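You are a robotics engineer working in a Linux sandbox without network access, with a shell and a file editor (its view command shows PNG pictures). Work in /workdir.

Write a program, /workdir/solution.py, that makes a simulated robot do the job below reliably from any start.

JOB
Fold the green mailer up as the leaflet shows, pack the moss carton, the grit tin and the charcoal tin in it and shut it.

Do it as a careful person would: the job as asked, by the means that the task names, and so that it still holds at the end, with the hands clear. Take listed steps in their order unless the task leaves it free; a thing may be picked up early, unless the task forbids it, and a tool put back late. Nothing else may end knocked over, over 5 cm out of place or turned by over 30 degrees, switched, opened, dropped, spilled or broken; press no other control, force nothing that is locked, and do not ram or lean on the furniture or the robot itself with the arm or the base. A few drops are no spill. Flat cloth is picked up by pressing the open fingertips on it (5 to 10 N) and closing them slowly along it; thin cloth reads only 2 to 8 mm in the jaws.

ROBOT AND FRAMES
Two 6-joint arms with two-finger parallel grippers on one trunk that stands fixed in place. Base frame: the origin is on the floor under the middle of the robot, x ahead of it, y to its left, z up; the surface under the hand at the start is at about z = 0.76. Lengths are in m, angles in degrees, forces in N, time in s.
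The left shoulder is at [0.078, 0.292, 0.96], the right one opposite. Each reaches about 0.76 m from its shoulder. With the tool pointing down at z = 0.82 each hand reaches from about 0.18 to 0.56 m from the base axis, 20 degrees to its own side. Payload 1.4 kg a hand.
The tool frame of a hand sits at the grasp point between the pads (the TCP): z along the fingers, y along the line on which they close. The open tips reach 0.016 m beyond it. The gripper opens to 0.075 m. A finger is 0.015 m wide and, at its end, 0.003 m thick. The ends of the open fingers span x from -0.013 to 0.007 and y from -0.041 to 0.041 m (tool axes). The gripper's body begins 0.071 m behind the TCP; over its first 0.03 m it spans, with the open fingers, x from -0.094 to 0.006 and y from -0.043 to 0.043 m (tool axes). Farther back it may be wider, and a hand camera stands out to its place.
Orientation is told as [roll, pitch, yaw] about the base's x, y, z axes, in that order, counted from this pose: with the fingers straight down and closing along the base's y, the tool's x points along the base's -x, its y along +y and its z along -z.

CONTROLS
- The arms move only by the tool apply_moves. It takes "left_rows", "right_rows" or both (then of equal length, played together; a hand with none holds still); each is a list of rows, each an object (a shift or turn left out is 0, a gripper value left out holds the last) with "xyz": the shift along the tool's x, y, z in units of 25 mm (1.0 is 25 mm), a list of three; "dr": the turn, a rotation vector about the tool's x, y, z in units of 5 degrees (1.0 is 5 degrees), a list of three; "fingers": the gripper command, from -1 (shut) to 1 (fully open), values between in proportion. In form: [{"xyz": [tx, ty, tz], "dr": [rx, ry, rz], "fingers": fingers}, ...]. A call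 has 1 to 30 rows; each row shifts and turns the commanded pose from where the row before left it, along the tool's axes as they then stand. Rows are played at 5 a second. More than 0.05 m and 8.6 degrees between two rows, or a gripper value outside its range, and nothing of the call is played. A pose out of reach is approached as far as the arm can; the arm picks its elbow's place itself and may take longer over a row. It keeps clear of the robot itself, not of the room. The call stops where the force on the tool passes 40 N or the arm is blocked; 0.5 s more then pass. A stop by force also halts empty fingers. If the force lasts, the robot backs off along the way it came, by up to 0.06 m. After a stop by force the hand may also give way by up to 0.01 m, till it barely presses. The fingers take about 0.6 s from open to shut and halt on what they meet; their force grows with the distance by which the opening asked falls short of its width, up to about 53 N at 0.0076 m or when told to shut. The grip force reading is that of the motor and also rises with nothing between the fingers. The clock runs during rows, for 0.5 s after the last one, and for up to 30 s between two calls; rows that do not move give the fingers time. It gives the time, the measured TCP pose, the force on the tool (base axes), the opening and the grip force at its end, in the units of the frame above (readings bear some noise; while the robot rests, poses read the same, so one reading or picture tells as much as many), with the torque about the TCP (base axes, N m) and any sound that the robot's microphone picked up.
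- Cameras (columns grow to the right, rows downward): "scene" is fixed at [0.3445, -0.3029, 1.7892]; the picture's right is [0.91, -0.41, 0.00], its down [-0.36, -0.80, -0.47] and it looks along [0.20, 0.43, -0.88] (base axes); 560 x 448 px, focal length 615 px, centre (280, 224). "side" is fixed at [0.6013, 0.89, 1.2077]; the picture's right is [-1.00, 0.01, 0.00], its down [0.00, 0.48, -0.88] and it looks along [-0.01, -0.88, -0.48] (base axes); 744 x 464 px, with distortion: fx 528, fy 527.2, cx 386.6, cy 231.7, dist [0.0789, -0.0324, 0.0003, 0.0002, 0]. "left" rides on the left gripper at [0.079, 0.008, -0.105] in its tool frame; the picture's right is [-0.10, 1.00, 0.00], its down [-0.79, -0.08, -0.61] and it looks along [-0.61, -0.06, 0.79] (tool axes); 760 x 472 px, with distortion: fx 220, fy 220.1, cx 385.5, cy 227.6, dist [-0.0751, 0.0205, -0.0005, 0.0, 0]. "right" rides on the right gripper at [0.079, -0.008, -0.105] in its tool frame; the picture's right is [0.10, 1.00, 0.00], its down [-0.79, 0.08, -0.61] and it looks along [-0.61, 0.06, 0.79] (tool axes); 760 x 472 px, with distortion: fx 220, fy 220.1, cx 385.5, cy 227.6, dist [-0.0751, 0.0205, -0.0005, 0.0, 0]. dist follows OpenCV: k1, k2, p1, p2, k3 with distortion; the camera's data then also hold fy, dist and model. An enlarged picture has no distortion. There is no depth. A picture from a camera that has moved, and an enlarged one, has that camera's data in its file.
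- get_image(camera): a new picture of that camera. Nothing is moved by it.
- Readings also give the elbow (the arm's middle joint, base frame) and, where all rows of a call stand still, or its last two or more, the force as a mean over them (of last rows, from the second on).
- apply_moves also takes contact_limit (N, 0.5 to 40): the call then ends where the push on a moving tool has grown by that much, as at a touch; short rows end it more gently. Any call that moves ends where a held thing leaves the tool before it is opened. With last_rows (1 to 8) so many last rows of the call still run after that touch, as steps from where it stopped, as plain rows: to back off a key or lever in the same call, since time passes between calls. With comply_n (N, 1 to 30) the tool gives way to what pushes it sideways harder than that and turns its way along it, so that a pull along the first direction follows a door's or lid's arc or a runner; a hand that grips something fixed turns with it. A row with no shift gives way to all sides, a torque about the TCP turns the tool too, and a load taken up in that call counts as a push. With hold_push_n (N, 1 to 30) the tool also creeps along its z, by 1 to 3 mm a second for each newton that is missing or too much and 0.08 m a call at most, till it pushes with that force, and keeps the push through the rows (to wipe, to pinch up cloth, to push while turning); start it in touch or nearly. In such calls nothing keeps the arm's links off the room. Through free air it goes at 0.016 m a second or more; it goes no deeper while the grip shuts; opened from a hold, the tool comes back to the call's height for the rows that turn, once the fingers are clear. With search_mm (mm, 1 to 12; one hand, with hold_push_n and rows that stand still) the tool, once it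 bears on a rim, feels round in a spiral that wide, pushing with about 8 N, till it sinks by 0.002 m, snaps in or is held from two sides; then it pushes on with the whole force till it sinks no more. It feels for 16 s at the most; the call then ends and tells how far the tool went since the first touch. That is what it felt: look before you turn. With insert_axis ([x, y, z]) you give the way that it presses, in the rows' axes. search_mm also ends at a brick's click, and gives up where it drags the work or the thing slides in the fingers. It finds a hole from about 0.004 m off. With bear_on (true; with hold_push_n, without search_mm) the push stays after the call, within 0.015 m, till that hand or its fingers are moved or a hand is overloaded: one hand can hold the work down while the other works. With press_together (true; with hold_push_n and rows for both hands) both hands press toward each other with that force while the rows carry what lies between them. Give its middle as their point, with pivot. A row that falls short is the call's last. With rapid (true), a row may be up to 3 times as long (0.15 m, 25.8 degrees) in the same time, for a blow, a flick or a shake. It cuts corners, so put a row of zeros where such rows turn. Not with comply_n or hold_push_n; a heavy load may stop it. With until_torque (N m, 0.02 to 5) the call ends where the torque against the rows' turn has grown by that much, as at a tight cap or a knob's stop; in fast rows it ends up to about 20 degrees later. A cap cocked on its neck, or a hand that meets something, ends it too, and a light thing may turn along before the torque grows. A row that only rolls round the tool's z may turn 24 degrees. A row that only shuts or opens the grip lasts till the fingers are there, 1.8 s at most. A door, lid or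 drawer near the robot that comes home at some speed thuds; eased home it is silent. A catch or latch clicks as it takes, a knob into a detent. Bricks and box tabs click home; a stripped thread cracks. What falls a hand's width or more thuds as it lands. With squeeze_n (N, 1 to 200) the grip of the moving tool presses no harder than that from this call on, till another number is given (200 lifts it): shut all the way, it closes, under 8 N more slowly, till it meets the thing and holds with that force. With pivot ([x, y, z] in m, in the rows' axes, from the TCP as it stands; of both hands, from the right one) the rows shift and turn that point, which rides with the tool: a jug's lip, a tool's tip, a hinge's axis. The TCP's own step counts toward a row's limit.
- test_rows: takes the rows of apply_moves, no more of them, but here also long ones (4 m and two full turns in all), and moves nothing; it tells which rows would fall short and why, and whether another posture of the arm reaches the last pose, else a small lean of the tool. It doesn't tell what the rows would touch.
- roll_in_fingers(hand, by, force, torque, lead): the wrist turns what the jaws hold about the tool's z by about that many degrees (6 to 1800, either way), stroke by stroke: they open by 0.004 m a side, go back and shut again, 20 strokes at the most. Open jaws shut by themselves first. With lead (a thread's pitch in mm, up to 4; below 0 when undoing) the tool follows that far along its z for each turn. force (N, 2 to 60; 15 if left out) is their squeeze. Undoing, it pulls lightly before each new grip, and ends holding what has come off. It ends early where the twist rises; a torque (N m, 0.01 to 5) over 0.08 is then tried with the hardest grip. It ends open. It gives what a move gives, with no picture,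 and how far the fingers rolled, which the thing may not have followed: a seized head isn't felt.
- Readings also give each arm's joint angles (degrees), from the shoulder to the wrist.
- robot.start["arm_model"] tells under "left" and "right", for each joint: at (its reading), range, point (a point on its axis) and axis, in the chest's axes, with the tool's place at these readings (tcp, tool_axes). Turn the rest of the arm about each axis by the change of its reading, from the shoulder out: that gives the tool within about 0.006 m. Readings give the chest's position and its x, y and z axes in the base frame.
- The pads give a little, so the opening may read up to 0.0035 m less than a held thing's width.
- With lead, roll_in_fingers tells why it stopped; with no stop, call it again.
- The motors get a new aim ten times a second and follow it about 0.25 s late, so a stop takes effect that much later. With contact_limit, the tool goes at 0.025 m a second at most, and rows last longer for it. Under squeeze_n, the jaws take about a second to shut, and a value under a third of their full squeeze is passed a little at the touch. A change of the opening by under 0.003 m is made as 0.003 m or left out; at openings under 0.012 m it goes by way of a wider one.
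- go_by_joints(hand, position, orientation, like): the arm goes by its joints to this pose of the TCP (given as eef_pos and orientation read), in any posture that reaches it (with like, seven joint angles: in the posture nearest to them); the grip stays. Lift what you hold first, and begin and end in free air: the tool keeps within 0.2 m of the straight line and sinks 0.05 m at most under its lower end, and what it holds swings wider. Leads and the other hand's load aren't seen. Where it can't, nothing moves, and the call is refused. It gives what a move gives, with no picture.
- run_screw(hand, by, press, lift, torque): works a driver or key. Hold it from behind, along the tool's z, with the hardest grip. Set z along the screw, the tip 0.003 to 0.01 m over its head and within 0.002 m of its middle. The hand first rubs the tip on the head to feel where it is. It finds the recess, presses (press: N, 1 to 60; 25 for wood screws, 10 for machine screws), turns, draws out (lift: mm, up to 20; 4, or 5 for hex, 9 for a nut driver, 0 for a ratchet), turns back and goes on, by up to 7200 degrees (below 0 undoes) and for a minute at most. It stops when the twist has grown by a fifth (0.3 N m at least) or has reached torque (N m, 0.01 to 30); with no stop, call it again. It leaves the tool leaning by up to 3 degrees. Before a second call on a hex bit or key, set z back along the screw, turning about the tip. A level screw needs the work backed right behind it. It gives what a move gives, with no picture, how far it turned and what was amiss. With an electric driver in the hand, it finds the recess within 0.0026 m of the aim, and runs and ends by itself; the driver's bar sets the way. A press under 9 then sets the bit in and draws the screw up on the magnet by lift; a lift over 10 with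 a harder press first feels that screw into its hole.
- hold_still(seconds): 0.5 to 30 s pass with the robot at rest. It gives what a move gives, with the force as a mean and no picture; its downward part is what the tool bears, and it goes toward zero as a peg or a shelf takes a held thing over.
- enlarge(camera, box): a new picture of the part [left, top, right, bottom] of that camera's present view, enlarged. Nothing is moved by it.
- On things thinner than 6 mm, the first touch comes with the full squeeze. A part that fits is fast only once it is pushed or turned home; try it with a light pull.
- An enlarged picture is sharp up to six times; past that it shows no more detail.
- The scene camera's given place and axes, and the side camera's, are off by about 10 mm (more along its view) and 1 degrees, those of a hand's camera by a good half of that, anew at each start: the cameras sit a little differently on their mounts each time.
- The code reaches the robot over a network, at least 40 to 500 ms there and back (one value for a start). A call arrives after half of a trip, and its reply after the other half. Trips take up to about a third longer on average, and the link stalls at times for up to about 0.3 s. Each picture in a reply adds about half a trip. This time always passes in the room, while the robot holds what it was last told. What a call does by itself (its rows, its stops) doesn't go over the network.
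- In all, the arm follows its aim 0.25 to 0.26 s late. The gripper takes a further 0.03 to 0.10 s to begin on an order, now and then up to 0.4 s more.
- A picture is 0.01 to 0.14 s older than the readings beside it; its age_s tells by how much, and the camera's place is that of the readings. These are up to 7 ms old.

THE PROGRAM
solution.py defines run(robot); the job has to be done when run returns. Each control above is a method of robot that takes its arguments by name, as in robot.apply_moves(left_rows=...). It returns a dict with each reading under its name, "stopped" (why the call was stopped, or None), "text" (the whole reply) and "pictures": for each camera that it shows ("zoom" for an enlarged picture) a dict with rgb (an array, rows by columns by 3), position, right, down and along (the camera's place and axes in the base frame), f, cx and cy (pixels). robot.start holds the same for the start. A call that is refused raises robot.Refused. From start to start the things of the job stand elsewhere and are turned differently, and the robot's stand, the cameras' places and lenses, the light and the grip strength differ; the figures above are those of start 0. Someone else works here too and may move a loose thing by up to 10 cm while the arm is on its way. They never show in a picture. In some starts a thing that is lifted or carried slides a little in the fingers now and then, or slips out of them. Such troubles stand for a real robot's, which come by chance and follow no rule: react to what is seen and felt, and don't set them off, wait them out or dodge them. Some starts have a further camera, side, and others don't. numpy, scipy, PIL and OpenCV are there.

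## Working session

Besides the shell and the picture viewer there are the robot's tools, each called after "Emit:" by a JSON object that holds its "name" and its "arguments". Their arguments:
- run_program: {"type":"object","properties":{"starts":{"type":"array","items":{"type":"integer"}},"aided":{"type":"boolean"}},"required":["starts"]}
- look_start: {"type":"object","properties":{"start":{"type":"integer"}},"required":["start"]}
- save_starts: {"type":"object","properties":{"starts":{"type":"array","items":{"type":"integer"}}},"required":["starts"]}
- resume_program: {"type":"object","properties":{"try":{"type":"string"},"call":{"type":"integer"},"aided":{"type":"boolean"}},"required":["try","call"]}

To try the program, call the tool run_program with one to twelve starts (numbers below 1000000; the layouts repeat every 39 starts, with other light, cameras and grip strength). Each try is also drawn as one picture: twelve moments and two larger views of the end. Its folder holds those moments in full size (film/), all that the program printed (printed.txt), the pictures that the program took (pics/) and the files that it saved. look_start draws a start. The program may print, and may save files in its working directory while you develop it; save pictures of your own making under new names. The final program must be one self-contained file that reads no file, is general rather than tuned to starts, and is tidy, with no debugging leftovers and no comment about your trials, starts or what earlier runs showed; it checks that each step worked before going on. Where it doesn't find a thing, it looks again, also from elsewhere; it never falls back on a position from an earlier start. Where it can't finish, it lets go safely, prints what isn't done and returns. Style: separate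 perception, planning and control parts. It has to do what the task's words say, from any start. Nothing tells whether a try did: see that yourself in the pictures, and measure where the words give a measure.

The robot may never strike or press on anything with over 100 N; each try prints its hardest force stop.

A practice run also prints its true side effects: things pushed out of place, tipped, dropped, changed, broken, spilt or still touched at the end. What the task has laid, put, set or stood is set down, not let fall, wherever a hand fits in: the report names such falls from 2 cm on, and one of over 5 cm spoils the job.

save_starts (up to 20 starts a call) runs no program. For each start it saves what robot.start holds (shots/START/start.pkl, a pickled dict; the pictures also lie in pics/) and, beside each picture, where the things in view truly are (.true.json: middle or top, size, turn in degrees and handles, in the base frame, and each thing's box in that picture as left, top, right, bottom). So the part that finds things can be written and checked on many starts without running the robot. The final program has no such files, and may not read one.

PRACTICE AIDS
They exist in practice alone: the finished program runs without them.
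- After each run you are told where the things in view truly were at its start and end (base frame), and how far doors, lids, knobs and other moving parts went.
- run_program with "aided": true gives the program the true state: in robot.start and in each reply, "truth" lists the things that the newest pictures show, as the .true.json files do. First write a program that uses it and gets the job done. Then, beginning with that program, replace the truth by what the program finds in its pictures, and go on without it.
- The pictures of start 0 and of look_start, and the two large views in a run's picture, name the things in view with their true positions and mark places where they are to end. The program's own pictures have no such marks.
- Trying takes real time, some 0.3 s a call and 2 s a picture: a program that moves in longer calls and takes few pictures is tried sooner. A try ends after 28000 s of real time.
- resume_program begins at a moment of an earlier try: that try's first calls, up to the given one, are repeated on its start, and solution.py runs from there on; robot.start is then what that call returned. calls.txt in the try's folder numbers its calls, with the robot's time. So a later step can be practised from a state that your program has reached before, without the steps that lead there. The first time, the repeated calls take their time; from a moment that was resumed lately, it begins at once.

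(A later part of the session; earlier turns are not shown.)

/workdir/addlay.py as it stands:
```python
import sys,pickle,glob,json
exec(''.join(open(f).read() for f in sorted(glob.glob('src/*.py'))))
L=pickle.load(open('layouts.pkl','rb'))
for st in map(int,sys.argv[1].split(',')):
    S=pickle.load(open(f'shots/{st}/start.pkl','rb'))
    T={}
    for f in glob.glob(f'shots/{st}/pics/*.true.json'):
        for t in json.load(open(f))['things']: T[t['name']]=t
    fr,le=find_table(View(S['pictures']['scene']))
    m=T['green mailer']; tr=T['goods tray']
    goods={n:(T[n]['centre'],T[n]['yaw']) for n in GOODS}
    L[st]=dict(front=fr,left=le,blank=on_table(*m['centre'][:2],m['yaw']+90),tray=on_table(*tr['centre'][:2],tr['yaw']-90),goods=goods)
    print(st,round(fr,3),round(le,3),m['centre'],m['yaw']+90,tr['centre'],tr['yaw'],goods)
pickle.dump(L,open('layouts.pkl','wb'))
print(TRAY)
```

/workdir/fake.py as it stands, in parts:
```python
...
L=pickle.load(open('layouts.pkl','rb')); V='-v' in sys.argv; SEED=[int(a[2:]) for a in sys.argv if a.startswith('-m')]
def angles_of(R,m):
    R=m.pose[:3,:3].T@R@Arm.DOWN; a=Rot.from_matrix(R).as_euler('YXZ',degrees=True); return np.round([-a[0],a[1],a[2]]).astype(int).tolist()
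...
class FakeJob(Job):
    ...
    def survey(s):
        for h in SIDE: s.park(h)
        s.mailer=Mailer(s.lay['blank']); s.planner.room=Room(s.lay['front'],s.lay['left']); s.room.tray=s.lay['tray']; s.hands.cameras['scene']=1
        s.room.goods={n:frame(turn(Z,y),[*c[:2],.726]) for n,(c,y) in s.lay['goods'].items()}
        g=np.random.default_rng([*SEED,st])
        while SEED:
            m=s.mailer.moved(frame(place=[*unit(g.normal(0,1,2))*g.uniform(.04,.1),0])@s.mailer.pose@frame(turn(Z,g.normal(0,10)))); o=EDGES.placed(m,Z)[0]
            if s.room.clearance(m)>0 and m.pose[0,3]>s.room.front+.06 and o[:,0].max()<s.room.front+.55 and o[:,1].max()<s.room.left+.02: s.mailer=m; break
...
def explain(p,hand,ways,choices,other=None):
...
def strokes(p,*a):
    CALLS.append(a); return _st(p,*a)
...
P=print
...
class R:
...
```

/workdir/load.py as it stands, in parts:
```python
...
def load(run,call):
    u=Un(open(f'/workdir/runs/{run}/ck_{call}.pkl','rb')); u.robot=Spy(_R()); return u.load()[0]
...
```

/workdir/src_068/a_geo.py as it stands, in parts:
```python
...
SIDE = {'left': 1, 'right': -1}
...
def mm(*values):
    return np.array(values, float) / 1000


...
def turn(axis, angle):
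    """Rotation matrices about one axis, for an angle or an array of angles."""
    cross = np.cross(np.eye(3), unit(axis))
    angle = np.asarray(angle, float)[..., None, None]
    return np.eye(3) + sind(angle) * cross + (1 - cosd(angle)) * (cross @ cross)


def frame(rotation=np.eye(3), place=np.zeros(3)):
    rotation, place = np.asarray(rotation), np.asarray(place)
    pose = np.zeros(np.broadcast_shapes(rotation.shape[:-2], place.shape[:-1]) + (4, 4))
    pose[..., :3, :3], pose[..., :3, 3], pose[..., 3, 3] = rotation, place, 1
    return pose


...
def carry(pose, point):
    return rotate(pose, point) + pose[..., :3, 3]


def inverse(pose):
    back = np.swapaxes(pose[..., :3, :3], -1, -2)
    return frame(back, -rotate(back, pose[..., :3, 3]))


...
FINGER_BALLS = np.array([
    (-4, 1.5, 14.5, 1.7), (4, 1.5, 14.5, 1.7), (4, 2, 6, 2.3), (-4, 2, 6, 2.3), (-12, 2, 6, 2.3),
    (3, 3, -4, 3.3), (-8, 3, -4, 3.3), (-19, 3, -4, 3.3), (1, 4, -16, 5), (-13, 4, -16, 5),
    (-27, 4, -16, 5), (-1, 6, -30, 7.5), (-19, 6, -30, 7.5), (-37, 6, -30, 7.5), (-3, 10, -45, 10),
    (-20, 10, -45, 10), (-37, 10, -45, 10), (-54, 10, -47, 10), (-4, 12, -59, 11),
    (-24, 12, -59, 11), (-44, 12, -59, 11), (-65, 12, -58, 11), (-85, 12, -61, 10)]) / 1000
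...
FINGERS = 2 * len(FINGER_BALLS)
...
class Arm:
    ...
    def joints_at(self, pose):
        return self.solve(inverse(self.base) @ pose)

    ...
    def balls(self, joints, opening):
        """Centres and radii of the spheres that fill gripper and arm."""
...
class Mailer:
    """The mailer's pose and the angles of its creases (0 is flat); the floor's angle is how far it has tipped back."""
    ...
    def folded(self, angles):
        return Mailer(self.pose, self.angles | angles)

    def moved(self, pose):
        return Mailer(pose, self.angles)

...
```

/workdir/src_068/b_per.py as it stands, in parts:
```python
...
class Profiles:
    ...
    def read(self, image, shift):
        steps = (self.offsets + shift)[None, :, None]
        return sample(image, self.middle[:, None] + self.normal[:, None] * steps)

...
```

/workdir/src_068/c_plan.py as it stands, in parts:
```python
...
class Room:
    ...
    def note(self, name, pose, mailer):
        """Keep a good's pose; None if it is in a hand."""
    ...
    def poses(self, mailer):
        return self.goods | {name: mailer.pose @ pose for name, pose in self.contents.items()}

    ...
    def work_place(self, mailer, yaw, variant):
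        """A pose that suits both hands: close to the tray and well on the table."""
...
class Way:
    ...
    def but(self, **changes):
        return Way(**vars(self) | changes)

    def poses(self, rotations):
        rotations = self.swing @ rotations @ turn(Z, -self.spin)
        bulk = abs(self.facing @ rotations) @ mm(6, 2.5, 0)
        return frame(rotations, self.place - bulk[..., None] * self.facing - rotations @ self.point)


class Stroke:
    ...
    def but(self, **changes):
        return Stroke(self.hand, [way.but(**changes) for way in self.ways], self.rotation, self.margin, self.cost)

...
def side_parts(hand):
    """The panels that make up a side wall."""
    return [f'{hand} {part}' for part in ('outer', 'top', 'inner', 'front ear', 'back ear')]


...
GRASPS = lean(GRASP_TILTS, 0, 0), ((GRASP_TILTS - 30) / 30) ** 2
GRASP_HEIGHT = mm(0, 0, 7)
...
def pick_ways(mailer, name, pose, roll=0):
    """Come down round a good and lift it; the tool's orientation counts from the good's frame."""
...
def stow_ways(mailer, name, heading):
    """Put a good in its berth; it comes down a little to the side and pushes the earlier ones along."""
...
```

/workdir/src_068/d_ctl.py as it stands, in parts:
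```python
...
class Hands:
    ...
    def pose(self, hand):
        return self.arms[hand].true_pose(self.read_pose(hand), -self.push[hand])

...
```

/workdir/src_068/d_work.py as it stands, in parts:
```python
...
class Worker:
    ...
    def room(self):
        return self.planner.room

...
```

```bash
cd /workdir && export OMP_NUM_THREADS=1 && sed -i "s/tr=T\['goods tray'\]/tr=T.get('goods tray',dict(centre=T['moss carton']['centre'],yaw=np.degrees(np.arctan2(*(np.subtract(T['grit tin']['centre'],T['charcoal tin']['centre'])[1::-1])))+90))/" addlay.py && python3 addlay.py 26,28,29,30,33,34,37,38
(python3 fake.py 28,33 -e > f1.txt 2>&1 &) ; python3 fake.py 26,38,37 -e > f2.txt 2>&1; cat f1.txt f2.txt
```

```text
26 0.176 0.626 [0.371, 0.274, 0.721] 17.0 [0.405, -0.092, 0.736] -80.88213724620422 {'moss carton': ([0.405, -0.092, 0.736], 96.0), 'grit tin': ([0.324, -0.105, 0.735], 104.0), 'charcoal tin': ([0.486, -0.079, 0.736], 103.0)}
28 0.192 0.506 [0.33, 0.153, 0.721] -24.0 [0.305, -0.243, 0.725] 91.0 {'moss carton': ([0.305, -0.243, 0.736], 88.0), 'grit tin': ([0.223, -0.245, 0.735], 96.0), 'charcoal tin': ([0.387, -0.242, 0.736], 95.0)}
29 0.288 0.546 [0.43, 0.136, 0.721] 9.0 [0.51, -0.198, 0.725] -69.0 {'moss carton': ([0.51, -0.198, 0.736], -72.0), 'grit tin': ([0.586, -0.168, 0.735], -64.0), 'charcoal tin': ([0.433, -0.228, 0.736], -65.0)}
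30 0.192 0.562 [0.314, 0.183, 0.721] 7.0 [0.367, -0.229, 0.725] 107.0 {'moss carton': ([0.367, -0.229, 0.736], 104.0), 'grit tin': ([0.289, -0.253, 0.735], 112.0), 'charcoal tin': ([0.445, -0.204, 0.736], 111.0)}
33 0.212 0.594 [0.36, 0.202, 0.721] 23.0 [0.395, -0.159, 0.725] -149.0 {'moss carton': ([0.395, -0.159, 0.736], -152.0), 'grit tin': ([0.437, -0.23, 0.735], -144.0), 'charcoal tin': ([0.353, -0.089, 0.736], -145.0)}
34 0.236 0.446 [0.423, 0.101, 0.721] -22.0 [0.435, -0.282, 0.725] 77.0 {'moss carton': ([0.435, -0.282, 0.736], 74.0), 'grit tin': ([0.355, -0.264, 0.735], 82.0), 'charcoal tin': ([0.515, -0.301, 0.736], 81.0)}
37 0.188 0.602 [0.301, 0.182, 0.721] 24.0 [0.375, -0.181, 0.725] 126.0 {'moss carton': ([0.375, -0.181, 0.736], 123.0), 'grit tin': ([0.309, -0.23, 0.735], 131.0), 'charcoal tin': ([0.441, -0.133, 0.736], 130.0)}
38 0.212 0.658 [0.417, 0.291, 0.721] -10.0 [0.368, -0.069, 0.736] 75.5406048496815 {'moss carton': ([0.368, -0.069, 0.736], -107.0), 'grit tin': ([0.447, -0.089, 0.735], -99.0), 'charcoal tin': ([0.288, -0.048, 0.736], -100.0)}
[0.13   0.0575]
  ! pack the grit tin left best [0, 0, 0]: 0:reach=-60 1:reach=-60 2:reach=-60 1:beam=-54 2:beam=-48
  ! pack the grit tin left best [25, 0, 0]: 0:beam=-14 2:arm=-11 0:arm=-10 1:beam=-8 2:beam=-4
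  ! pack the grit tin left best [0, 0, 12]: 0:reach=-60 1:reach=-60 2:reach=-60 1:beam=-54 2:beam=-48
  ! pack the grit tin left best [25, 5, 11]: 0:beam=-14 1:beam=-8 2:beam=-4 2:arm=-2 0:arm=-0
  ! pack the grit tin left best [0, 0, -12]: 0:reach=-60 1:reach=-60 2:reach=-60 1:beam=-54 2:beam=-48
  ! pack the grit tin left best [25, -5, -11]: 0:beam=-14 1:beam=-8 2:beam=-4 2:arm=-2 0:arm=-0
  ! pack the grit tin left best [0, 0, 0]: 0:reach=-60 1:reach=-60 2:reach=-60 1:beam=-54 2:beam=-48
  ! pack the grit tin left best [25, 0, 0]: 0:beam=-14 1:beam=-8 2:beam=-4 2:arm=-2 0:arm=-0
  ! pack the grit tin left best [0, 0, 0]: 0:reach=-60 1:reach=-60 2:reach=-60 1:beam=-54 2:beam=-48
  ! pack the grit tin left best [25, 0, 0]: 0:beam=-14 1:beam=-8 2:beam=-4 2:arm=-2 0:arm=-0
  ! pack the grit tin left best [0, 0, 0]: 0:reach=-60 1:reach=-60 2:reach=-60 1:beam=-54 2:beam=-48
  ! pack the grit tin left best [25, 0, 0]: 0:beam=-14 1:beam=-8 2:beam=-4 2:arm=-2 0:arm=-0
  ! pack the grit tin left best [0, 0, 12]: 0:reach=-60 1:reach=-60 2:reach=-60 1:beam=-54 2:beam=-48
  ! pack the grit tin left best [25, 5, 11]: 0:beam=-14 1:beam=-8 2:beam=-4 2:arm=-2 0:arm=-0
  ! pack the grit tin left best [0, 0, -12]: 0:reach=-60 1:reach=-60 2:reach=-60 1:beam=-54 2:beam=-48
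  ! pack the grit tin left best [25, -5, -11]: 0:beam=-14 1:beam=-8 2:beam=-4 2:arm=-2 0:arm=-0
28 [422.  25.] 614s tlbe-6 lriw-5 lliw-5 pgt!pack:first_of pgt!pack:first_of pgt!pack:first_of pgt!pack:first_of pgt!pack:first_of pgt!pack:first_of pgt!pack:first_of pgt!pack:first_of FAILED could not set the mailer where both hands reach it
33 [410. 115.] 710s lriw-5 lliw-5 pgt* pct-4
26 [396. 110.] 687s lriw-5 lliw-5 pct-4
38 [406. 130.] 690s tlbe-4 lriw-5 lliw-5 pct-4
  ! turn the left front ear in left best [30, -26, 101]: 10:left wing=-5 11:left back ear/f=2 10:back/f=3 10:arm=4 9:left wing=7
  ! turn the left front ear in left best [-12, -44, 53]: 7:left front ear/f=2 9:left front ear/f=2 10:left front ear/f=2 8:left front ear/f=2 9:left top/f=4
  ! lock the right inner wall right best [15, 68, -6]: 7:right wing/f=7 1:tray=7 1:table=7 4:right inner=8 9:right inner=8
  ! lock the right inner wall right best [44, 0, 0]: 12:arm=-15 10:arm=-7 11:arm=-7 12:right top=-5 12:right outer=-4
37 [418.  70.] 792s tlbe-5 tlfe!go:go/23s lriw!options:ranked/7s lriw-5 lliw-5 pgt* pct-4
```

```bash
cd /workdir && export OMP_NUM_THREADS=1 && cat > t28.py <<'EOF'
import sys
src=open('fake.py').read().split("for st in map(int")[0]
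exec(src)
st=28
r=R(); r.start=pickle.load(open(f'shots/{st}/start.pkl','rb')); j=FakeJob(r); j.hands.__class__=FakeHands; j.lay=L[st]; out=[]
j.survey()
m=j.mailer.folded({n:90 for h in SIDE for n in side_parts(h)}|{'front':89,'back':90})
j.mailer=m.moved(j.room.work_place(m,0,0)); P(j.mailer.pose[:3,3])
name='grit tin'; pose=j.room.goods[name]
for roll in (0,7,-7,14,-14,21,-21,28,-28,35,-35):
    for spin in (0,180):
        w=pick_ways(j.mailer,name,pose@frame(turn(Z,spin)),roll)
        s=j.planner.strokes('right',w,GRASPS,j.hands.balls('left'))
        P(roll,spin,len(s),[round(x.margin*1000) for x in s],explain(j.planner,'right',w,GRASPS,j.hands.balls('left')))
for spin in (90,270):
        w=pick_ways(j.mailer,name,pose@frame(turn(Z,spin)),0); w=[x.but(opening=.075) for x in w]
        s=j.planner.strokes('right',w,GRASPS,j.hands.balls('left'))
        P('long',spin,len(s),[round(x.margin*1000) for x in s],explain(j.planner,'right',w,GRASPS,j.hands.balls('left')))
EOF
python3 t28.py; sed -n 1,140p src/a_geo.py
```

```text
[0.4 0.  0.7]
0 0 0 [] best [45, 0, 0]: 1:beam=-29 0:beam=-28 2:beam=-18 1:rtab=-4 2:rtab=-4
0 180 0 [] best [-20, 0, 0]: 0:beam=-26 2:beam=-16 1:beam=-9 1:rtab=5 0:rtab=9
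7 0 0 [] best [45, 0, 0]: 0:beam=-16 1:beam=-16 2:beam=-7 1:rtab=-4 2:rtab=-4
7 180 0 [] best [-30, 0, 0]: 1:rtab=-34 0:rtab=-34 2:rtab=-33 0:beam=-31 2:beam=-23
-7 0 0 [] best [45, 0, 0]: 0:beam=-40 1:beam=-36 2:beam=-30 1:reach=-8 2:reach=-8
-7 180 0 [] best [-20, 0, 0]: 0:beam=-17 2:beam=-7 1:beam=-3 1:rtab=10 0:rtab=12
14 0 0 [] best [25, 0, 0]: 0:beam=-8 1:beam=-8 2:beam=2 1:rtab=20 2:rtab=20
14 180 0 [] best [-30, 0, 0]: 1:rtab=-39 0:rtab=-39 2:rtab=-37 1:beam=-37 0:beam=-33
-14 0 0 [] best [40, 0, 0]: 0:beam=-50 1:beam=-48 2:beam=-42 1:reach=-3 2:reach=-3
-14 180 0 [] best [-20, 0, 0]: 0:beam=-8 1:beam=-1 2:beam=2 1:rtab=14 0:rtab=15
21 0 7 [1, 1, 0, 0, -1, -1, -3] best [20, 0, 0]: 0:beam=1 1:beam=3 2:beam=10 1:reach=27 2:reach=27
21 180 0 [] best [-30, 0, 0]: 1:beam=-52 0:beam=-47 2:beam=-45 1:rtab=-45 0:rtab=-44
-21 0 0 [] best [25, 0, 0]: 1:beam=-56 2:beam=-52 0:beam=-51 1:reach=-11 0:reach=-5
-21 180 4 [0, -1, 1, 0] best [-10, 0, 0]: 0:beam=1 1:beam=3 2:beam=10 1:reach=32 2:reach=32
28 0 7 [5, 3, 2, 4, 1, -1, -2] best [20, 0, 0]: 0:beam=8 1:beam=13 2:beam=16 1:reach=27 2:reach=27
28 180 0 [] best [-30, 0, 0]: 1:beam=-67 0:beam=-58 2:beam=-53 1:rtab=-51 0:rtab=-50
-28 0 0 [] best [35, 0, 0]: 1:beam=-68 0:beam=-57 2:beam=-56 1:reach=-12 0:reach=-7
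-28 180 9 [5, 4, 4, 3, 1, 3, -2, 0, -2] best [-10, 0, 0]: 0:beam=8 1:beam=13 2:beam=17 2:reach=28 0:reach=29
35 0 5 [0, 0, -2, -3, 0] best [20, 0, 0]: 0:beam=11 2:beam=19 2:reach=20 0:reach=21 1:beam=21
35 180 0 [] best [25, 0, 0]: 1:beam=-72 0:beam=-63 2:beam=-63 1:reach=-35 2:reach=-35
-35 0 0 [] best [10, 0, 0]: 1:beam=-72 2:beam=-61 0:beam=-56 1:reach=-21 0:reach=-14
-35 180 8 [0, 0, 0, 0, -1, 0, -3, -7] best [-20, 0, 0]: 0:beam=11 2:beam=19 1:beam=21 2:reach=22 1:rtab=23
long 90 0 [] best [0, 0, 0]: 0:beam=-55 2:beam=-53 1:beam=-53 1:reach=-50 2:reach=-50
long 270 0 [] best [-30, 0, 0]: 1:beam=-4 1:tray=17 0:beam=20 2:beam=24 2:reach=26
"""Fold the green mailer, pack the three goods in it and shut it.

Parts: geometry and models, perception, planning, control, and the job itself.
Lengths are in metres and angles in degrees. The mailer's own frame has its origin under the
middle of its floor, with u (x) toward the lid, v (y) to the left and z up.
"""
import collections
import contextlib
import functools
import itertools
import re

import cv2
import numpy as np
from scipy.optimize import least_squares
from scipy.sparse.csgraph import dijkstra

# ======================================================================================
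# Geometry and models
# ======================================================================================

SIDE = {'left': 1, 'right': -1}
OTHER = {'left': 'right', 'right': 'left'}
X, Y, Z = np.eye(3)
TABLE = 0.72
TABLE_WIDTH = 0.92
TRAY = np.array([0.13, 0.0575])
TRAY_FLOOR = 0.006
GOODS = {'moss carton': (0.072, 0.046, 0.020), 'grit tin': (0.062, 0.042, 0.019),
         'charcoal tin': (0.051, 0.051, 0.021)}
ROUND = ['charcoal tin']
TRAY_SLOTS = {'grit tin': -0.082, 'moss carton': 0., 'charcoal tin': 0.082}


class Trouble(Exception):
    """A step could not be done."""


class NoWay(Trouble):
    """No move could be planned for a step."""


class Moved(Trouble):
    """A thing is no longer where a move was planned for it."""


def mm(*values):
    return np.array(values, float) / 1000


def norm(v):
    return np.linalg.norm(v, axis=-1)


def limited(v, length):
    return unit(v) * min(norm(v), length)


def unit(v):
    v = np.asarray(v, float)
    return v / np.maximum(norm(v), 1e-12)[..., None]


def sind(angle):
    return np.sin(np.radians(angle))


def cosd(angle):
    return np.cos(np.radians(angle))


def turn(axis, angle):
    """Rotation matrices about one axis, for an angle or an array of angles."""
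    cross = np.cross(np.eye(3), unit(axis))
    angle = np.asarray(angle, float)[..., None, None]
    return np.eye(3) + sind(angle) * cross + (1 - cosd(angle)) * (cross @ cross)


def frame(rotation=np.eye(3), place=np.zeros(3)):
    rotation, place = np.asarray(rotation), np.asarray(place)
    pose = np.zeros(np.broadcast_shapes(rotation.shape[:-2], place.shape[:-1]) + (4, 4))
    pose[..., :3, :3], pose[..., :3, 3], pose[..., 3, 3] = rotation, place, 1
    return pose


def rotate(rotation, vector):
    return (rotation[..., :3, :3] @ np.asarray(vector, float)[..., None])[..., 0]


def carry(pose, point):
    return rotate(pose, point) + pose[..., :3, 3]


def inverse(pose):
    back = np.swapaxes(pose[..., :3, :3], -1, -2)
    return frame(back, -rotate(back, pose[..., :3, 3]))


def hinge(point, axis, angle):
    """The motion that turns about a line."""
    rotation = turn(axis, angle)
    return frame(rotation, point - rotate(rotation, point))


def motion(shift_and_turn):
    """A pose from a shift and a rotation vector in degrees."""
    spin = np.asarray(shift_and_turn[3:], float)
    return frame(cv2.Rodrigues(np.radians(spin))[0], shift_and_turn[:3])


def difference(start, end):
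    """The shift and rotation vector that lead from one pose to another, in the first's axes."""
    step = inverse(start) @ end
    return np.r_[step[:3, 3], np.degrees(cv2.Rodrigues(step[:3, :3].copy())[0].ravel())]


def blend(start, end, share):
    return start @ motion(difference(start, end) * share)


def on_table(x, y, yaw):
    return frame(turn(Z, yaw), [x, y, TABLE])


def yaw_of(pose):
    return np.degrees(np.arctan2(pose[1, 0], pose[0, 0]))


def wrap(angle, period=360):
    return (angle + period / 2) % period - period / 2


def beads(start, end, radius, count):
    """A row of spheres (x, y, z, radius) in metres, from millimetres."""
    return np.c_[np.linspace(start, end, count), np.full(count, radius)] / 1000


TIP = mm(0, 0, 16)
PALM = mm(6, 0, -63)
WIDE = 0.075
```

View /workdir/shots/28/pics/000_scene.png

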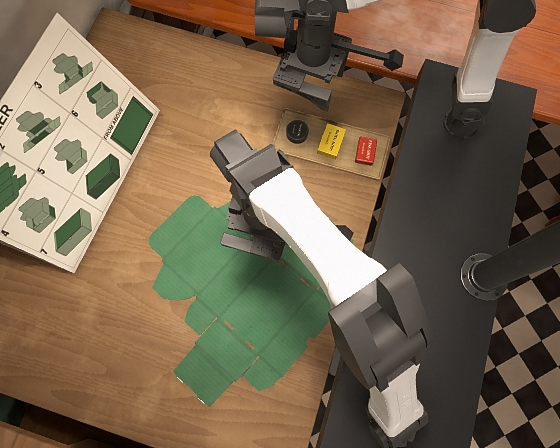

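```bash
cd /workdir && export OMP_NUM_THREADS=1 && cat > t29.py <<'EOF'
import sys
src=open('fake.py').read().split("for st in map(int")[0]
exec(src)
for st in (29,0,7,34):
    r=R(); r.start=pickle.load(open(f'shots/{st}/start.pkl','rb')); j=FakeJob(r); j.hands.__class__=FakeHands; j.lay=L[st]; out=[]
    j.survey()
    m=j.mailer.folded({n:90 for h in SIDE for n in side_parts(h)}|{'front':89,'back':90,'lid':4})
    j.mailer=m.moved(j.room.work_place(m,0,0)); P(st,j.mailer.pose[:3,3]*1000)
    for n,v in (('moss carton',-42),('grit tin',4)): j.room.note(n,j.mailer.pose@frame(place=mm(4,v,3)),j.mailer)
    name='charcoal tin'; j.room.note(name,None,j.mailer)
    for h in range(15,96,10):
        w=stow_ways(j.mailer,name,h)
        s=j.planner.strokes('right',w,GRASPS,j.hands.balls('left'))
        o=[]
        for x in s:
            t=angles_of(x.rotation,Mailer(np.eye(4)))[0]
            c,rr=j.arms['right'].balls(j.arms['right'].joints_at(x.poses[5]),x.ways[5].opening); c=carry(inverse(j.mailer.pose),c[:FINGERS])*1000; rr=rr[:FINGERS]*1000
            dz=np.maximum(c[:,2]-22,0); ok=(dz<rr)&(abs(c[:,0]-4)<31+rr); ext=(c[ok,1]-np.sqrt(rr[ok]**2-dz[ok]**2)).min() if ok.any() else 99
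            o.append('t%d m%.0f v%.0f'%(t,x.margin*1000,ext))
        P(' ',h,o[:5],explain(j.planner,'right',w,GRASPS,j.hands.balls('left'))[:110])
EOF
python3 t29.py; sed -n 140,175p src/a_geo.py; grep -n "def gripper_balls" -A22 src/a_geo.py
```

```text
29 [410.  25. 720.]
  15 ['t40 m-7 v9'] best [40, 0, 0]: 2:left top/f=-7 2:left inner/f=-7 5:left top/f=-5 5:left inner/f=-5 5:front=-3
  25 ['t40 m-7 v9'] best [40, 0, 0]: 5:front/f=-7 4:front/f=-6 5:front=-4 4:front=-4 2:left inner/f=-3
  35 ['t40 m-9 v9'] best [40, 0, 0]: 5:front/f=-9 4:front/f=-7 7:tuck=-7 0:tuck=-7 4:front=-4
  45 [] best [40, 0, 0]: 7:tuck=-10 0:tuck=-10 5:front/f=-9 4:front/f=-7 1:lid=-6
  55 [] best [45, 0, 0]: 5:front/f=-11 4:front/f=-9 3:front=-8 2:front=-8 5:front=-8
  65 [] best [45, 0, 0]: 2:front=-29 2:right front ear=-28 2:right inner=-28 5:right outer=-28 4:right outer=-28
  75 [] best [10, 0, 0]: 5:tuck=-39 4:tuck=-39 3:tuck=-38 6:tuck=-35 2:tuck=-29
  85 [] best [10, 0, 0]: 5:tuck=-38 4:tuck=-38 3:tuck=-38 6:tuck=-34 2:tuck=-29
  95 [] best [10, 0, 0]: 5:tuck=-38 4:tuck=-38 3:tuck=-38 6:tuck=-34 2:tuck=-29
0 [431. 105. 720.]
  15 ['t40 m-7 v9'] best [40, 0, 0]: 2:left top/f=-7 2:left inner/f=-7 5:left top/f=-5 5:left inner/f=-5 5:front=-3
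  25 ['t40 m-7 v9'] best [40, 0, 0]: 5:front/f=-7 4:front/f=-6 4:front=-4 5:front=-4 2:left inner/f=-3
  35 ['t40 m-9 v9'] best [40, 0, 0]: 5:front/f=-9 4:front/f=-7 7:tuck=-7 0:tuck=-7 4:front=-4
  45 [] best [40, 0, 0]: 7:tuck=-10 0:tuck=-10 5:front/f=-9 4:front/f=-7 1:lid=-6
  55 [] best [45, 0, 0]: 5:front/f=-11 4:front/f=-9 2:front=-8 3:front=-8 5:front=-8
  65 [] best [45, 0, 0]: 2:front=-29 2:right front ear=-28 2:right inner=-28 5:right outer=-28 4:right outer=-28
  75 [] best [45, 0, 0]: 3:tuck=-34 2:tuck=-34 5:tuck=-33 4:tuck=-33 6:tuck=-31
  85 [] best [30, 0, 0]: 4:tuck=-48 5:tuck=-48 2:tuck=-48 3:tuck=-47 6:tuck=-46
  95 [] best [45, 0, 0]: 5:tuck=-52 4:tuck=-52 2:tuck=-51 3:tuck=-51 1:tuck=-50
7 [410. -20. 720.]
  15 ['t40 m-7 v9'] best [40, 0, 0]: 2:left top/f=-7 2:left inner/f=-7 5:left top/f=-5 5:left inner/f=-5 5:front=-3
  25 ['t40 m-7 v9'] best [40, 0, 0]: 5:front/f=-7 4:front/f=-6 5:front=-4 4:front=-4 2:left inner/f=-3
  35 ['t40 m-9 v9'] best [40, 0, 0]: 5:front/f=-9 4:front/f=-7 7:tuck=-7 0:tuck=-7 4:front=-4
  45 [] best [40, 0, 0]: 7:tuck=-10 0:tuck=-10 5:front/f=-9 4:front/f=-7 1:lid=-6
  55 [] best [45, 0, 0]: 5:front/f=-11 4:front/f=-9 3:front=-8 2:front=-8 5:front=-8
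  65 [] best [45, 0, 0]: 2:front=-29 2:right front ear=-28 2:right inner=-28 5:right outer=-28 4:right outer=-28
  75 [] best [10, 0, 0]: 5:tuck=-41 4:tuck=-41 3:tuck=-40 6:tuck=-36 2:tuck=-31
  85 [] best [0, 0, 0]: 6:left wing/f=-17 1:left wing/f=-17 5:left wing/f=-17 5:left wing=-17 4:left wing=-17
  95 [] best [0, 0, 0]: 5:left wing=-16 4:left wing=-16 7:left wing/f=-14 0:left wing/f=-13 7:tuck=-11
34 [410. -35. 720.]
  15 ['t40 m-7 v9'] best [40, 0, 0]: 2:left top/f=-7 2:left inner/f=-7 5:left top/f=-5 5:left inner/f=-5 5:front=-3
  25 ['t40 m-7 v9'] best [40, 0, 0]: 5:front/f=-7 4:front/f=-6 5:front=-4 4:front=-4 2:left inner/f=-3
  35 ['t40 m-9 v9'] best [40, 0, 0]: 5:front/f=-9 4:front/f=-7 7:tuck=-7 0:tuck=-7 4:front=-4
  45 [] best [40, 0, 0]: 7:tuck=-10 0:tuck=-10 5:front/f=-9 4:front/f=-7 1:lid=-6
  55 [] best [45, 0, 0]: 5:front/f=-11 4:front/f=-9 2:front=-8 3:front=-8 4:front=-8
  65 [] best [0, 0, 0]: 6:tuck=-29 3:tuck=-29 5:lid=-28 4:lid=-28 4:tuck=-28
  75 [] best [0, 0, 0]: 1:left wing=-22 6:left wing=-22 3:left wing=-21 2:left wing=-21 6:tuck=-21
  85 [] best [0, 0, 0]: 5:left wing=-17 4:left wing=-17 6:left wing/f=-17 1:left wing/f=-17 5:left wing/f=-17
  95 [] best [0, 0, 0]: 5:left wing=-16 4:left wing=-16 7:left wing/f=-14 0:left wing/f=-13 3:lid=-12
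WIDE = 0.075
FINGER_BALLS = np.array([
    (-4, 1.5, 14.5, 1.7), (4, 1.5, 14.5, 1.7), (4, 2, 6, 2.3), (-4, 2, 6, 2.3), (-12, 2, 6, 2.3),
    (3, 3, -4, 3.3), (-8, 3, -4, 3.3), (-19, 3, -4, 3.3), (1, 4, -16, 5), (-13, 4, -16, 5),
    (-27, 4, -16, 5), (-1, 6, -30, 7.5), (-19, 6, -30, 7.5), (-37, 6, -30, 7.5), (-3, 10, -45, 10),
    (-20, 10, -45, 10), (-37, 10, -45, 10), (-54, 10, -47, 10), (-4, 12, -59, 11),
    (-24, 12, -59, 11), (-44, 12, -59, 11), (-65, 12, -58, 11), (-85, 12, -61, 10)]) / 1000
HAND_BALLS = np.vstack([
    *[beads([-82, y, -74], [-7, y, -74], 16, 4) for y in (-27, 0, 27)],
    beads([-44, 0, -140], [-44, 0, -95], 30, 3), beads([-83, 0, -97], [-83, 0, -97], 17, 1),
    beads([-10, 0, -122], [60, 0, -122], 9, 6), beads([85, 0, -121], [85, 0, -121], 21, 1)])
FINGERS = 2 * len(FINGER_BALLS)
GRIPPER = FINGERS + len(HAND_BALLS)


def gripper_balls(opening):
    """Spheres that fill the gripper, in the tool frame; the fingers come first."""
    finger = FINGER_BALLS + [0, opening / 2, 0, 0]
    return np.vstack([finger, finger * [1, -1, 1, 1], HAND_BALLS])


class Arm:
    """Kinematics of one arm, with the errors of its readings once they are measured."""

    LOW = np.array([-148, -88, 2, -88, 2, -118.])
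    HIGH = np.array([173, 118, 175, 88, 178, 118.])
    DRAWN_AT = np.array([0, 0, 90, 90, 90, 0.])
    DOWN = np.diag([-1., 1, -1])
    STIFFNESS = np.radians([80, 80, 80, 10, 10, 10])  # N m per degree, seen by the readings
    SAG = np.array([0.06, 0.06, 0.08, 0.3, 0.3, 0.3])  # degrees per N m, not seen by them
    FRICTION = np.array([0.1, 0.3, 0.15, 0.15, 0.18, 0.2])  # degrees by which joints stick
    MASSES = ((1, mm(80, 0, 1100), 1.4), (2, mm(200, 0, 1284), 1.0), (3, mm(360, 0, 1250), 0.47),
              (4, mm(325, 0, 1200), 0.4), (5, mm(315, 0, 1120), 0.7))
    LINK_BALLS = (
        (4, beads([325, 0, 1210], [325, 0, 1190], 32, 2)),
        (3, np.r_[beads([360, 0, 1275], [375, 0, 1240], 32, 2),
155:def gripper_balls(opening):
156-    """Spheres that fill the gripper, in the tool frame; the fingers come first."""
157-    finger = FINGER_BALLS + [0, opening / 2, 0, 0]
158-    return np.vstack([finger, finger * [1, -1, 1, 1], HAND_BALLS])
159-
160-
161-class Arm:
162-    """Kinematics of one arm, with the errors of its readings once they are measured."""
163-
164-    LOW = np.array([-148, -88, 2, -88, 2, -118.])
165-    HIGH = np.array([173, 118, 175, 88, 178, 118.])
166-    DRAWN_AT = np.array([0, 0, 90, 90, 90, 0.])
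167-    DOWN = np.diag([-1., 1, -1])
168-    STIFFNESS = np.radians([80, 80, 80, 10, 10, 10])  # N m per degree, seen by the readings
169-    SAG = np.array([0.06, 0.06, 0.08, 0.3, 0.3, 0.3])  # degrees per N m, not seen by them
170-    FRICTION = np.array([0.1, 0.3, 0.15, 0.15, 0.18, 0.2])  # degrees by which joints stick
171-    MASSES = ((1, mm(80, 0, 1100), 1.4), (2, mm(200, 0, 1284), 1.0), (3, mm(360, 0, 1250), 0.47),
172-              (4, mm(325, 0, 1200), 0.4), (5, mm(315, 0, 1120), 0.7))
173-    LINK_BALLS = (
174-        (4, beads([325, 0, 1210], [325, 0, 1190], 32, 2)),
175-        (3, np.r_[beads([360, 0, 1275], [375, 0, 1240], 32, 2),
176-                  beads([375, 0, 1210], [400, 0, 1210], 38, 2)]),
177-        (2, np.r_[beads([325, -12, 1284], [325, 12, 1284], 36, 2),
```

```bash
cd /workdir && python3 - <<'EOF'
import re
L=open('runs/068_start28/calls.txt').read().splitlines()
print(len(L)); print(L[:3])
s=''
for l in L:
    t=re.findall(r'[\d.]+',l)
    s+=('A' if 'apply' in l else 'i' if 'image' in l else 'z' if 'enlarge' in l else '?')
print(s)
EOF
ls runs/068_start28/film runs/068_start28/pics | head -30; ls runs/068_start28/pics | wc -l
```

```text
606
['1 3.6 s apply_moves', '2 4.4 s go_by_joints', '3 6.7 s apply_moves']
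A?A?iAiAiAiAiAiAiAiAiAiAiAiAiAiAiziiiiAziiAAAAziiAziiAAziiAziiAziiAAAAziiAziiAziiAziiAAAziiA?AziiA?ziiAziiAAAAziiAziiAziiAziiAAAAAAAA?AziiAAAAziiAziiAAAAAAAziiAziiAziiAAAAAAAAAAAziiAAziiAAAziiAziiAAA?AziiAA?AziiAAAAziiAziiAAAAziiAA?AziiAA?AziiAAAAAziiAziiAAAAziiAA?AziiAAA?AziiAAAAAAAAAziiAAAAAziiAziiAAAAziiAAAAAAAAAAAziiAziiAAAAAziiAAAAAAziiAAziiAAAziiAAziiAziiAAAAAziiAziiAziiAAAziiAAAAziiAAziiAziiAAAAAziiAziiAziiAAAziiAAAAziiAAziiAziiAAAAAAAziiAziiAziiAAAAAziiAAAAziiAAziiAziiAAAAAAAziiAziiAziiAAAAAziiAAAziiAAAAAAAAAAAziiiiAiAAAAziiAAAAAziiiiAAziiiiAAziiAziiAAAAAziiAziiiiAAziiAziiAAAAAziiAziiiiAAzii
runs/068_start28/film:
00_0s.png
01_36s.png
02_72s.png
03_115s.png
04_163s.png
05_279s.png
06_399s.png
07_623s.png
08_734s.png
09_859s.png
10_966s.png
11_1024s.png

runs/068_start28/pics:
000_left.json
000_left.png
000_right.json
000_right.png
000_scene.json
000_scene.png
000_side.json
000_side.png
006_scene.json
006_scene.png
009_left.json
009_left.png
011_left.json
011_left.png
014_left.json
616
```

```bash
cd /workdir && export OMP_NUM_THREADS=1 && cat > t29.py <<'EOF'
import sys
src=open('fake.py').read().split("for st in map(int")[0]
exec(src)
for st in (29,):
    r=R(); r.start=pickle.load(open(f'shots/{st}/start.pkl','rb')); j=FakeJob(r); j.hands.__class__=FakeHands; j.lay=L[st]; out=[]
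    j.survey()
    m=j.mailer.folded({n:90 for h in SIDE for n in side_parts(h)}|{'front':89,'back':90,'lid':4})
    j.mailer=m.moved(j.room.work_place(m,0,0)); P(st,j.mailer.pose[:3,3]*1000)
    for n,v in (('moss carton',-42),('grit tin',4)): j.room.note(n,j.mailer.pose@frame(place=mm(4,v,3)),j.mailer)
    name='charcoal tin'; j.room.note(name,None,j.mailer)
    # dense finger outline
    F=FINGER_BALLS[:11]; D=np.vstack([a+(b-a)*t for a in F for b in F for t in np.linspace(0,1,6)])
    for gh in (7,10,12,14):
      GRASP_HEIGHT[2]=gh/1000; P('grasp',gh)
      for h in range(15,56,10):
        w=stow_ways(j.mailer,name,h)
        s=j.planner.strokes('right',w,GRASPS,j.hands.balls('left'))
        o=[]
        for x in s:
            t=angles_of(x.rotation,Mailer(np.eye(4)))[0]
            B=D+[0,x.ways[5].opening/2,0,0]; B=np.vstack([B,B*[1,-1,1,1]])
            c=carry(inverse(j.mailer.pose)@x.poses[5],B[:,:3])*1000; rr=B[:,3]*1000
            dz=np.maximum(c[:,2]-22,0); ok=(dz<rr)&(abs(c[:,0]-4)<31+rr); ext=(c[ok,1]-np.sqrt(rr[ok]**2-dz[ok]**2)).min() if ok.any() else 99
            o.append('t%d m%.0f v%.1f'%(t,x.margin*1000,ext))
        P(' ',h,o[:5],explain(j.planner,'right',w,GRASPS,j.hands.balls('left'))[:110])
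EOF
python3 t29.py
```

```text
29 [410.  25. 720.]
grasp 7
  15 ['t40 m-7 v9.1'] best [40, 0, 0]: 2:left top/f=-7 2:left inner/f=-7 5:left top/f=-5 5:left inner/f=-5 5:front=-3
  25 ['t40 m-7 v8.5'] best [40, 0, 0]: 5:front/f=-7 4:front/f=-6 5:front=-4 4:front=-4 2:left inner/f=-3
  35 ['t40 m-9 v8.9'] best [40, 0, 0]: 5:front/f=-9 4:front/f=-7 7:tuck=-7 0:tuck=-7 4:front=-4
  45 [] best [40, 0, 0]: 7:tuck=-10 0:tuck=-10 5:front/f=-9 4:front/f=-7 1:lid=-6
  55 [] best [45, 0, 0]: 5:front/f=-11 4:front/f=-9 3:front=-8 2:front=-8 5:front=-8
grasp 10
  15 ['t40 m-5 v10.4', 't45 m-8 v9.6'] best [40, 0, 0]: 2:left inner/f=-5 2:left top/f=-5 5:left top/f=-4 5:left inner/f=-4 5:front/f=-2
  25 ['t40 m-5 v10.1'] best [40, 0, 0]: 5:front/f=-5 4:front/f=-4 7:tuck=-4 2:left top/f=-3 2:left inner/f=-3
  35 ['t40 m-7 v10.8'] best [40, 0, 0]: 7:tuck=-7 5:front/f=-7 0:tuck=-7 4:front/f=-6 1:lid=-4
  45 [] best [40, 0, 0]: 7:tuck=-10 0:tuck=-10 5:front/f=-7 1:lid=-7 6:lid=-6
  55 [] best [45, 0, 0]: 5:front/f=-11 4:front/f=-9 2:front=-8 3:front=-8 5:front=-8
grasp 12
  15 ['t40 m-4 v11.2', 't45 m-7 v10.6'] best [40, 0, 0]: 2:left inner/f=-4 2:left top/f=-4 5:left top/f=-3 5:left inner/f=-3 5:front/f=-1
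  25 ['t40 m-4 v11.2'] best [40, 0, 0]: 5:front/f=-4 7:tuck=-4 0:tuck=-3 4:front/f=-3 2:left top/f=-2
  35 ['t40 m-7 v12.1'] best [40, 0, 0]: 7:tuck=-7 0:tuck=-7 5:front/f=-5 4:front/f=-4 1:lid=-4
  45 [] best [40, 0, 0]: 7:tuck=-10 0:tuck=-10 1:lid=-7 6:lid=-6 2:lid=-6
  55 [] best [45, 0, 0]: 5:front/f=-10 3:front=-8 2:front=-8 4:front/f=-8 5:front=-8
grasp 14
  15 ['t40 m-3 v12.3', 't45 m-6 v11.5'] best [40, 0, 0]: 2:left inner/f=-3 2:left top/f=-3 5:left inner/f=-2 5:left top/f=-2 5:front/f=0
  25 ['t40 m-4 v12.4', 't45 m-9 v11.5'] best [40, 0, 0]: 7:tuck=-4 0:tuck=-3 5:front/f=-3 4:front/f=-2 2:left top/f=-1
  35 ['t40 m-7 v13.4'] best [40, 0, 0]: 7:tuck=-7 0:tuck=-7 1:lid=-4 5:front/f=-4 6:lid=-4
  45 [] best [45, 0, 0]: 5:front/f=-9 4:front/f=-8 7:tuck=-3 0:tuck=-3 4:front=-3
  55 ['t45 m-8 v17.0'] best [45, 0, 0]: 5:front/f=-8 2:front=-8 3:front=-8 4:front=-8 5:front=-8
```

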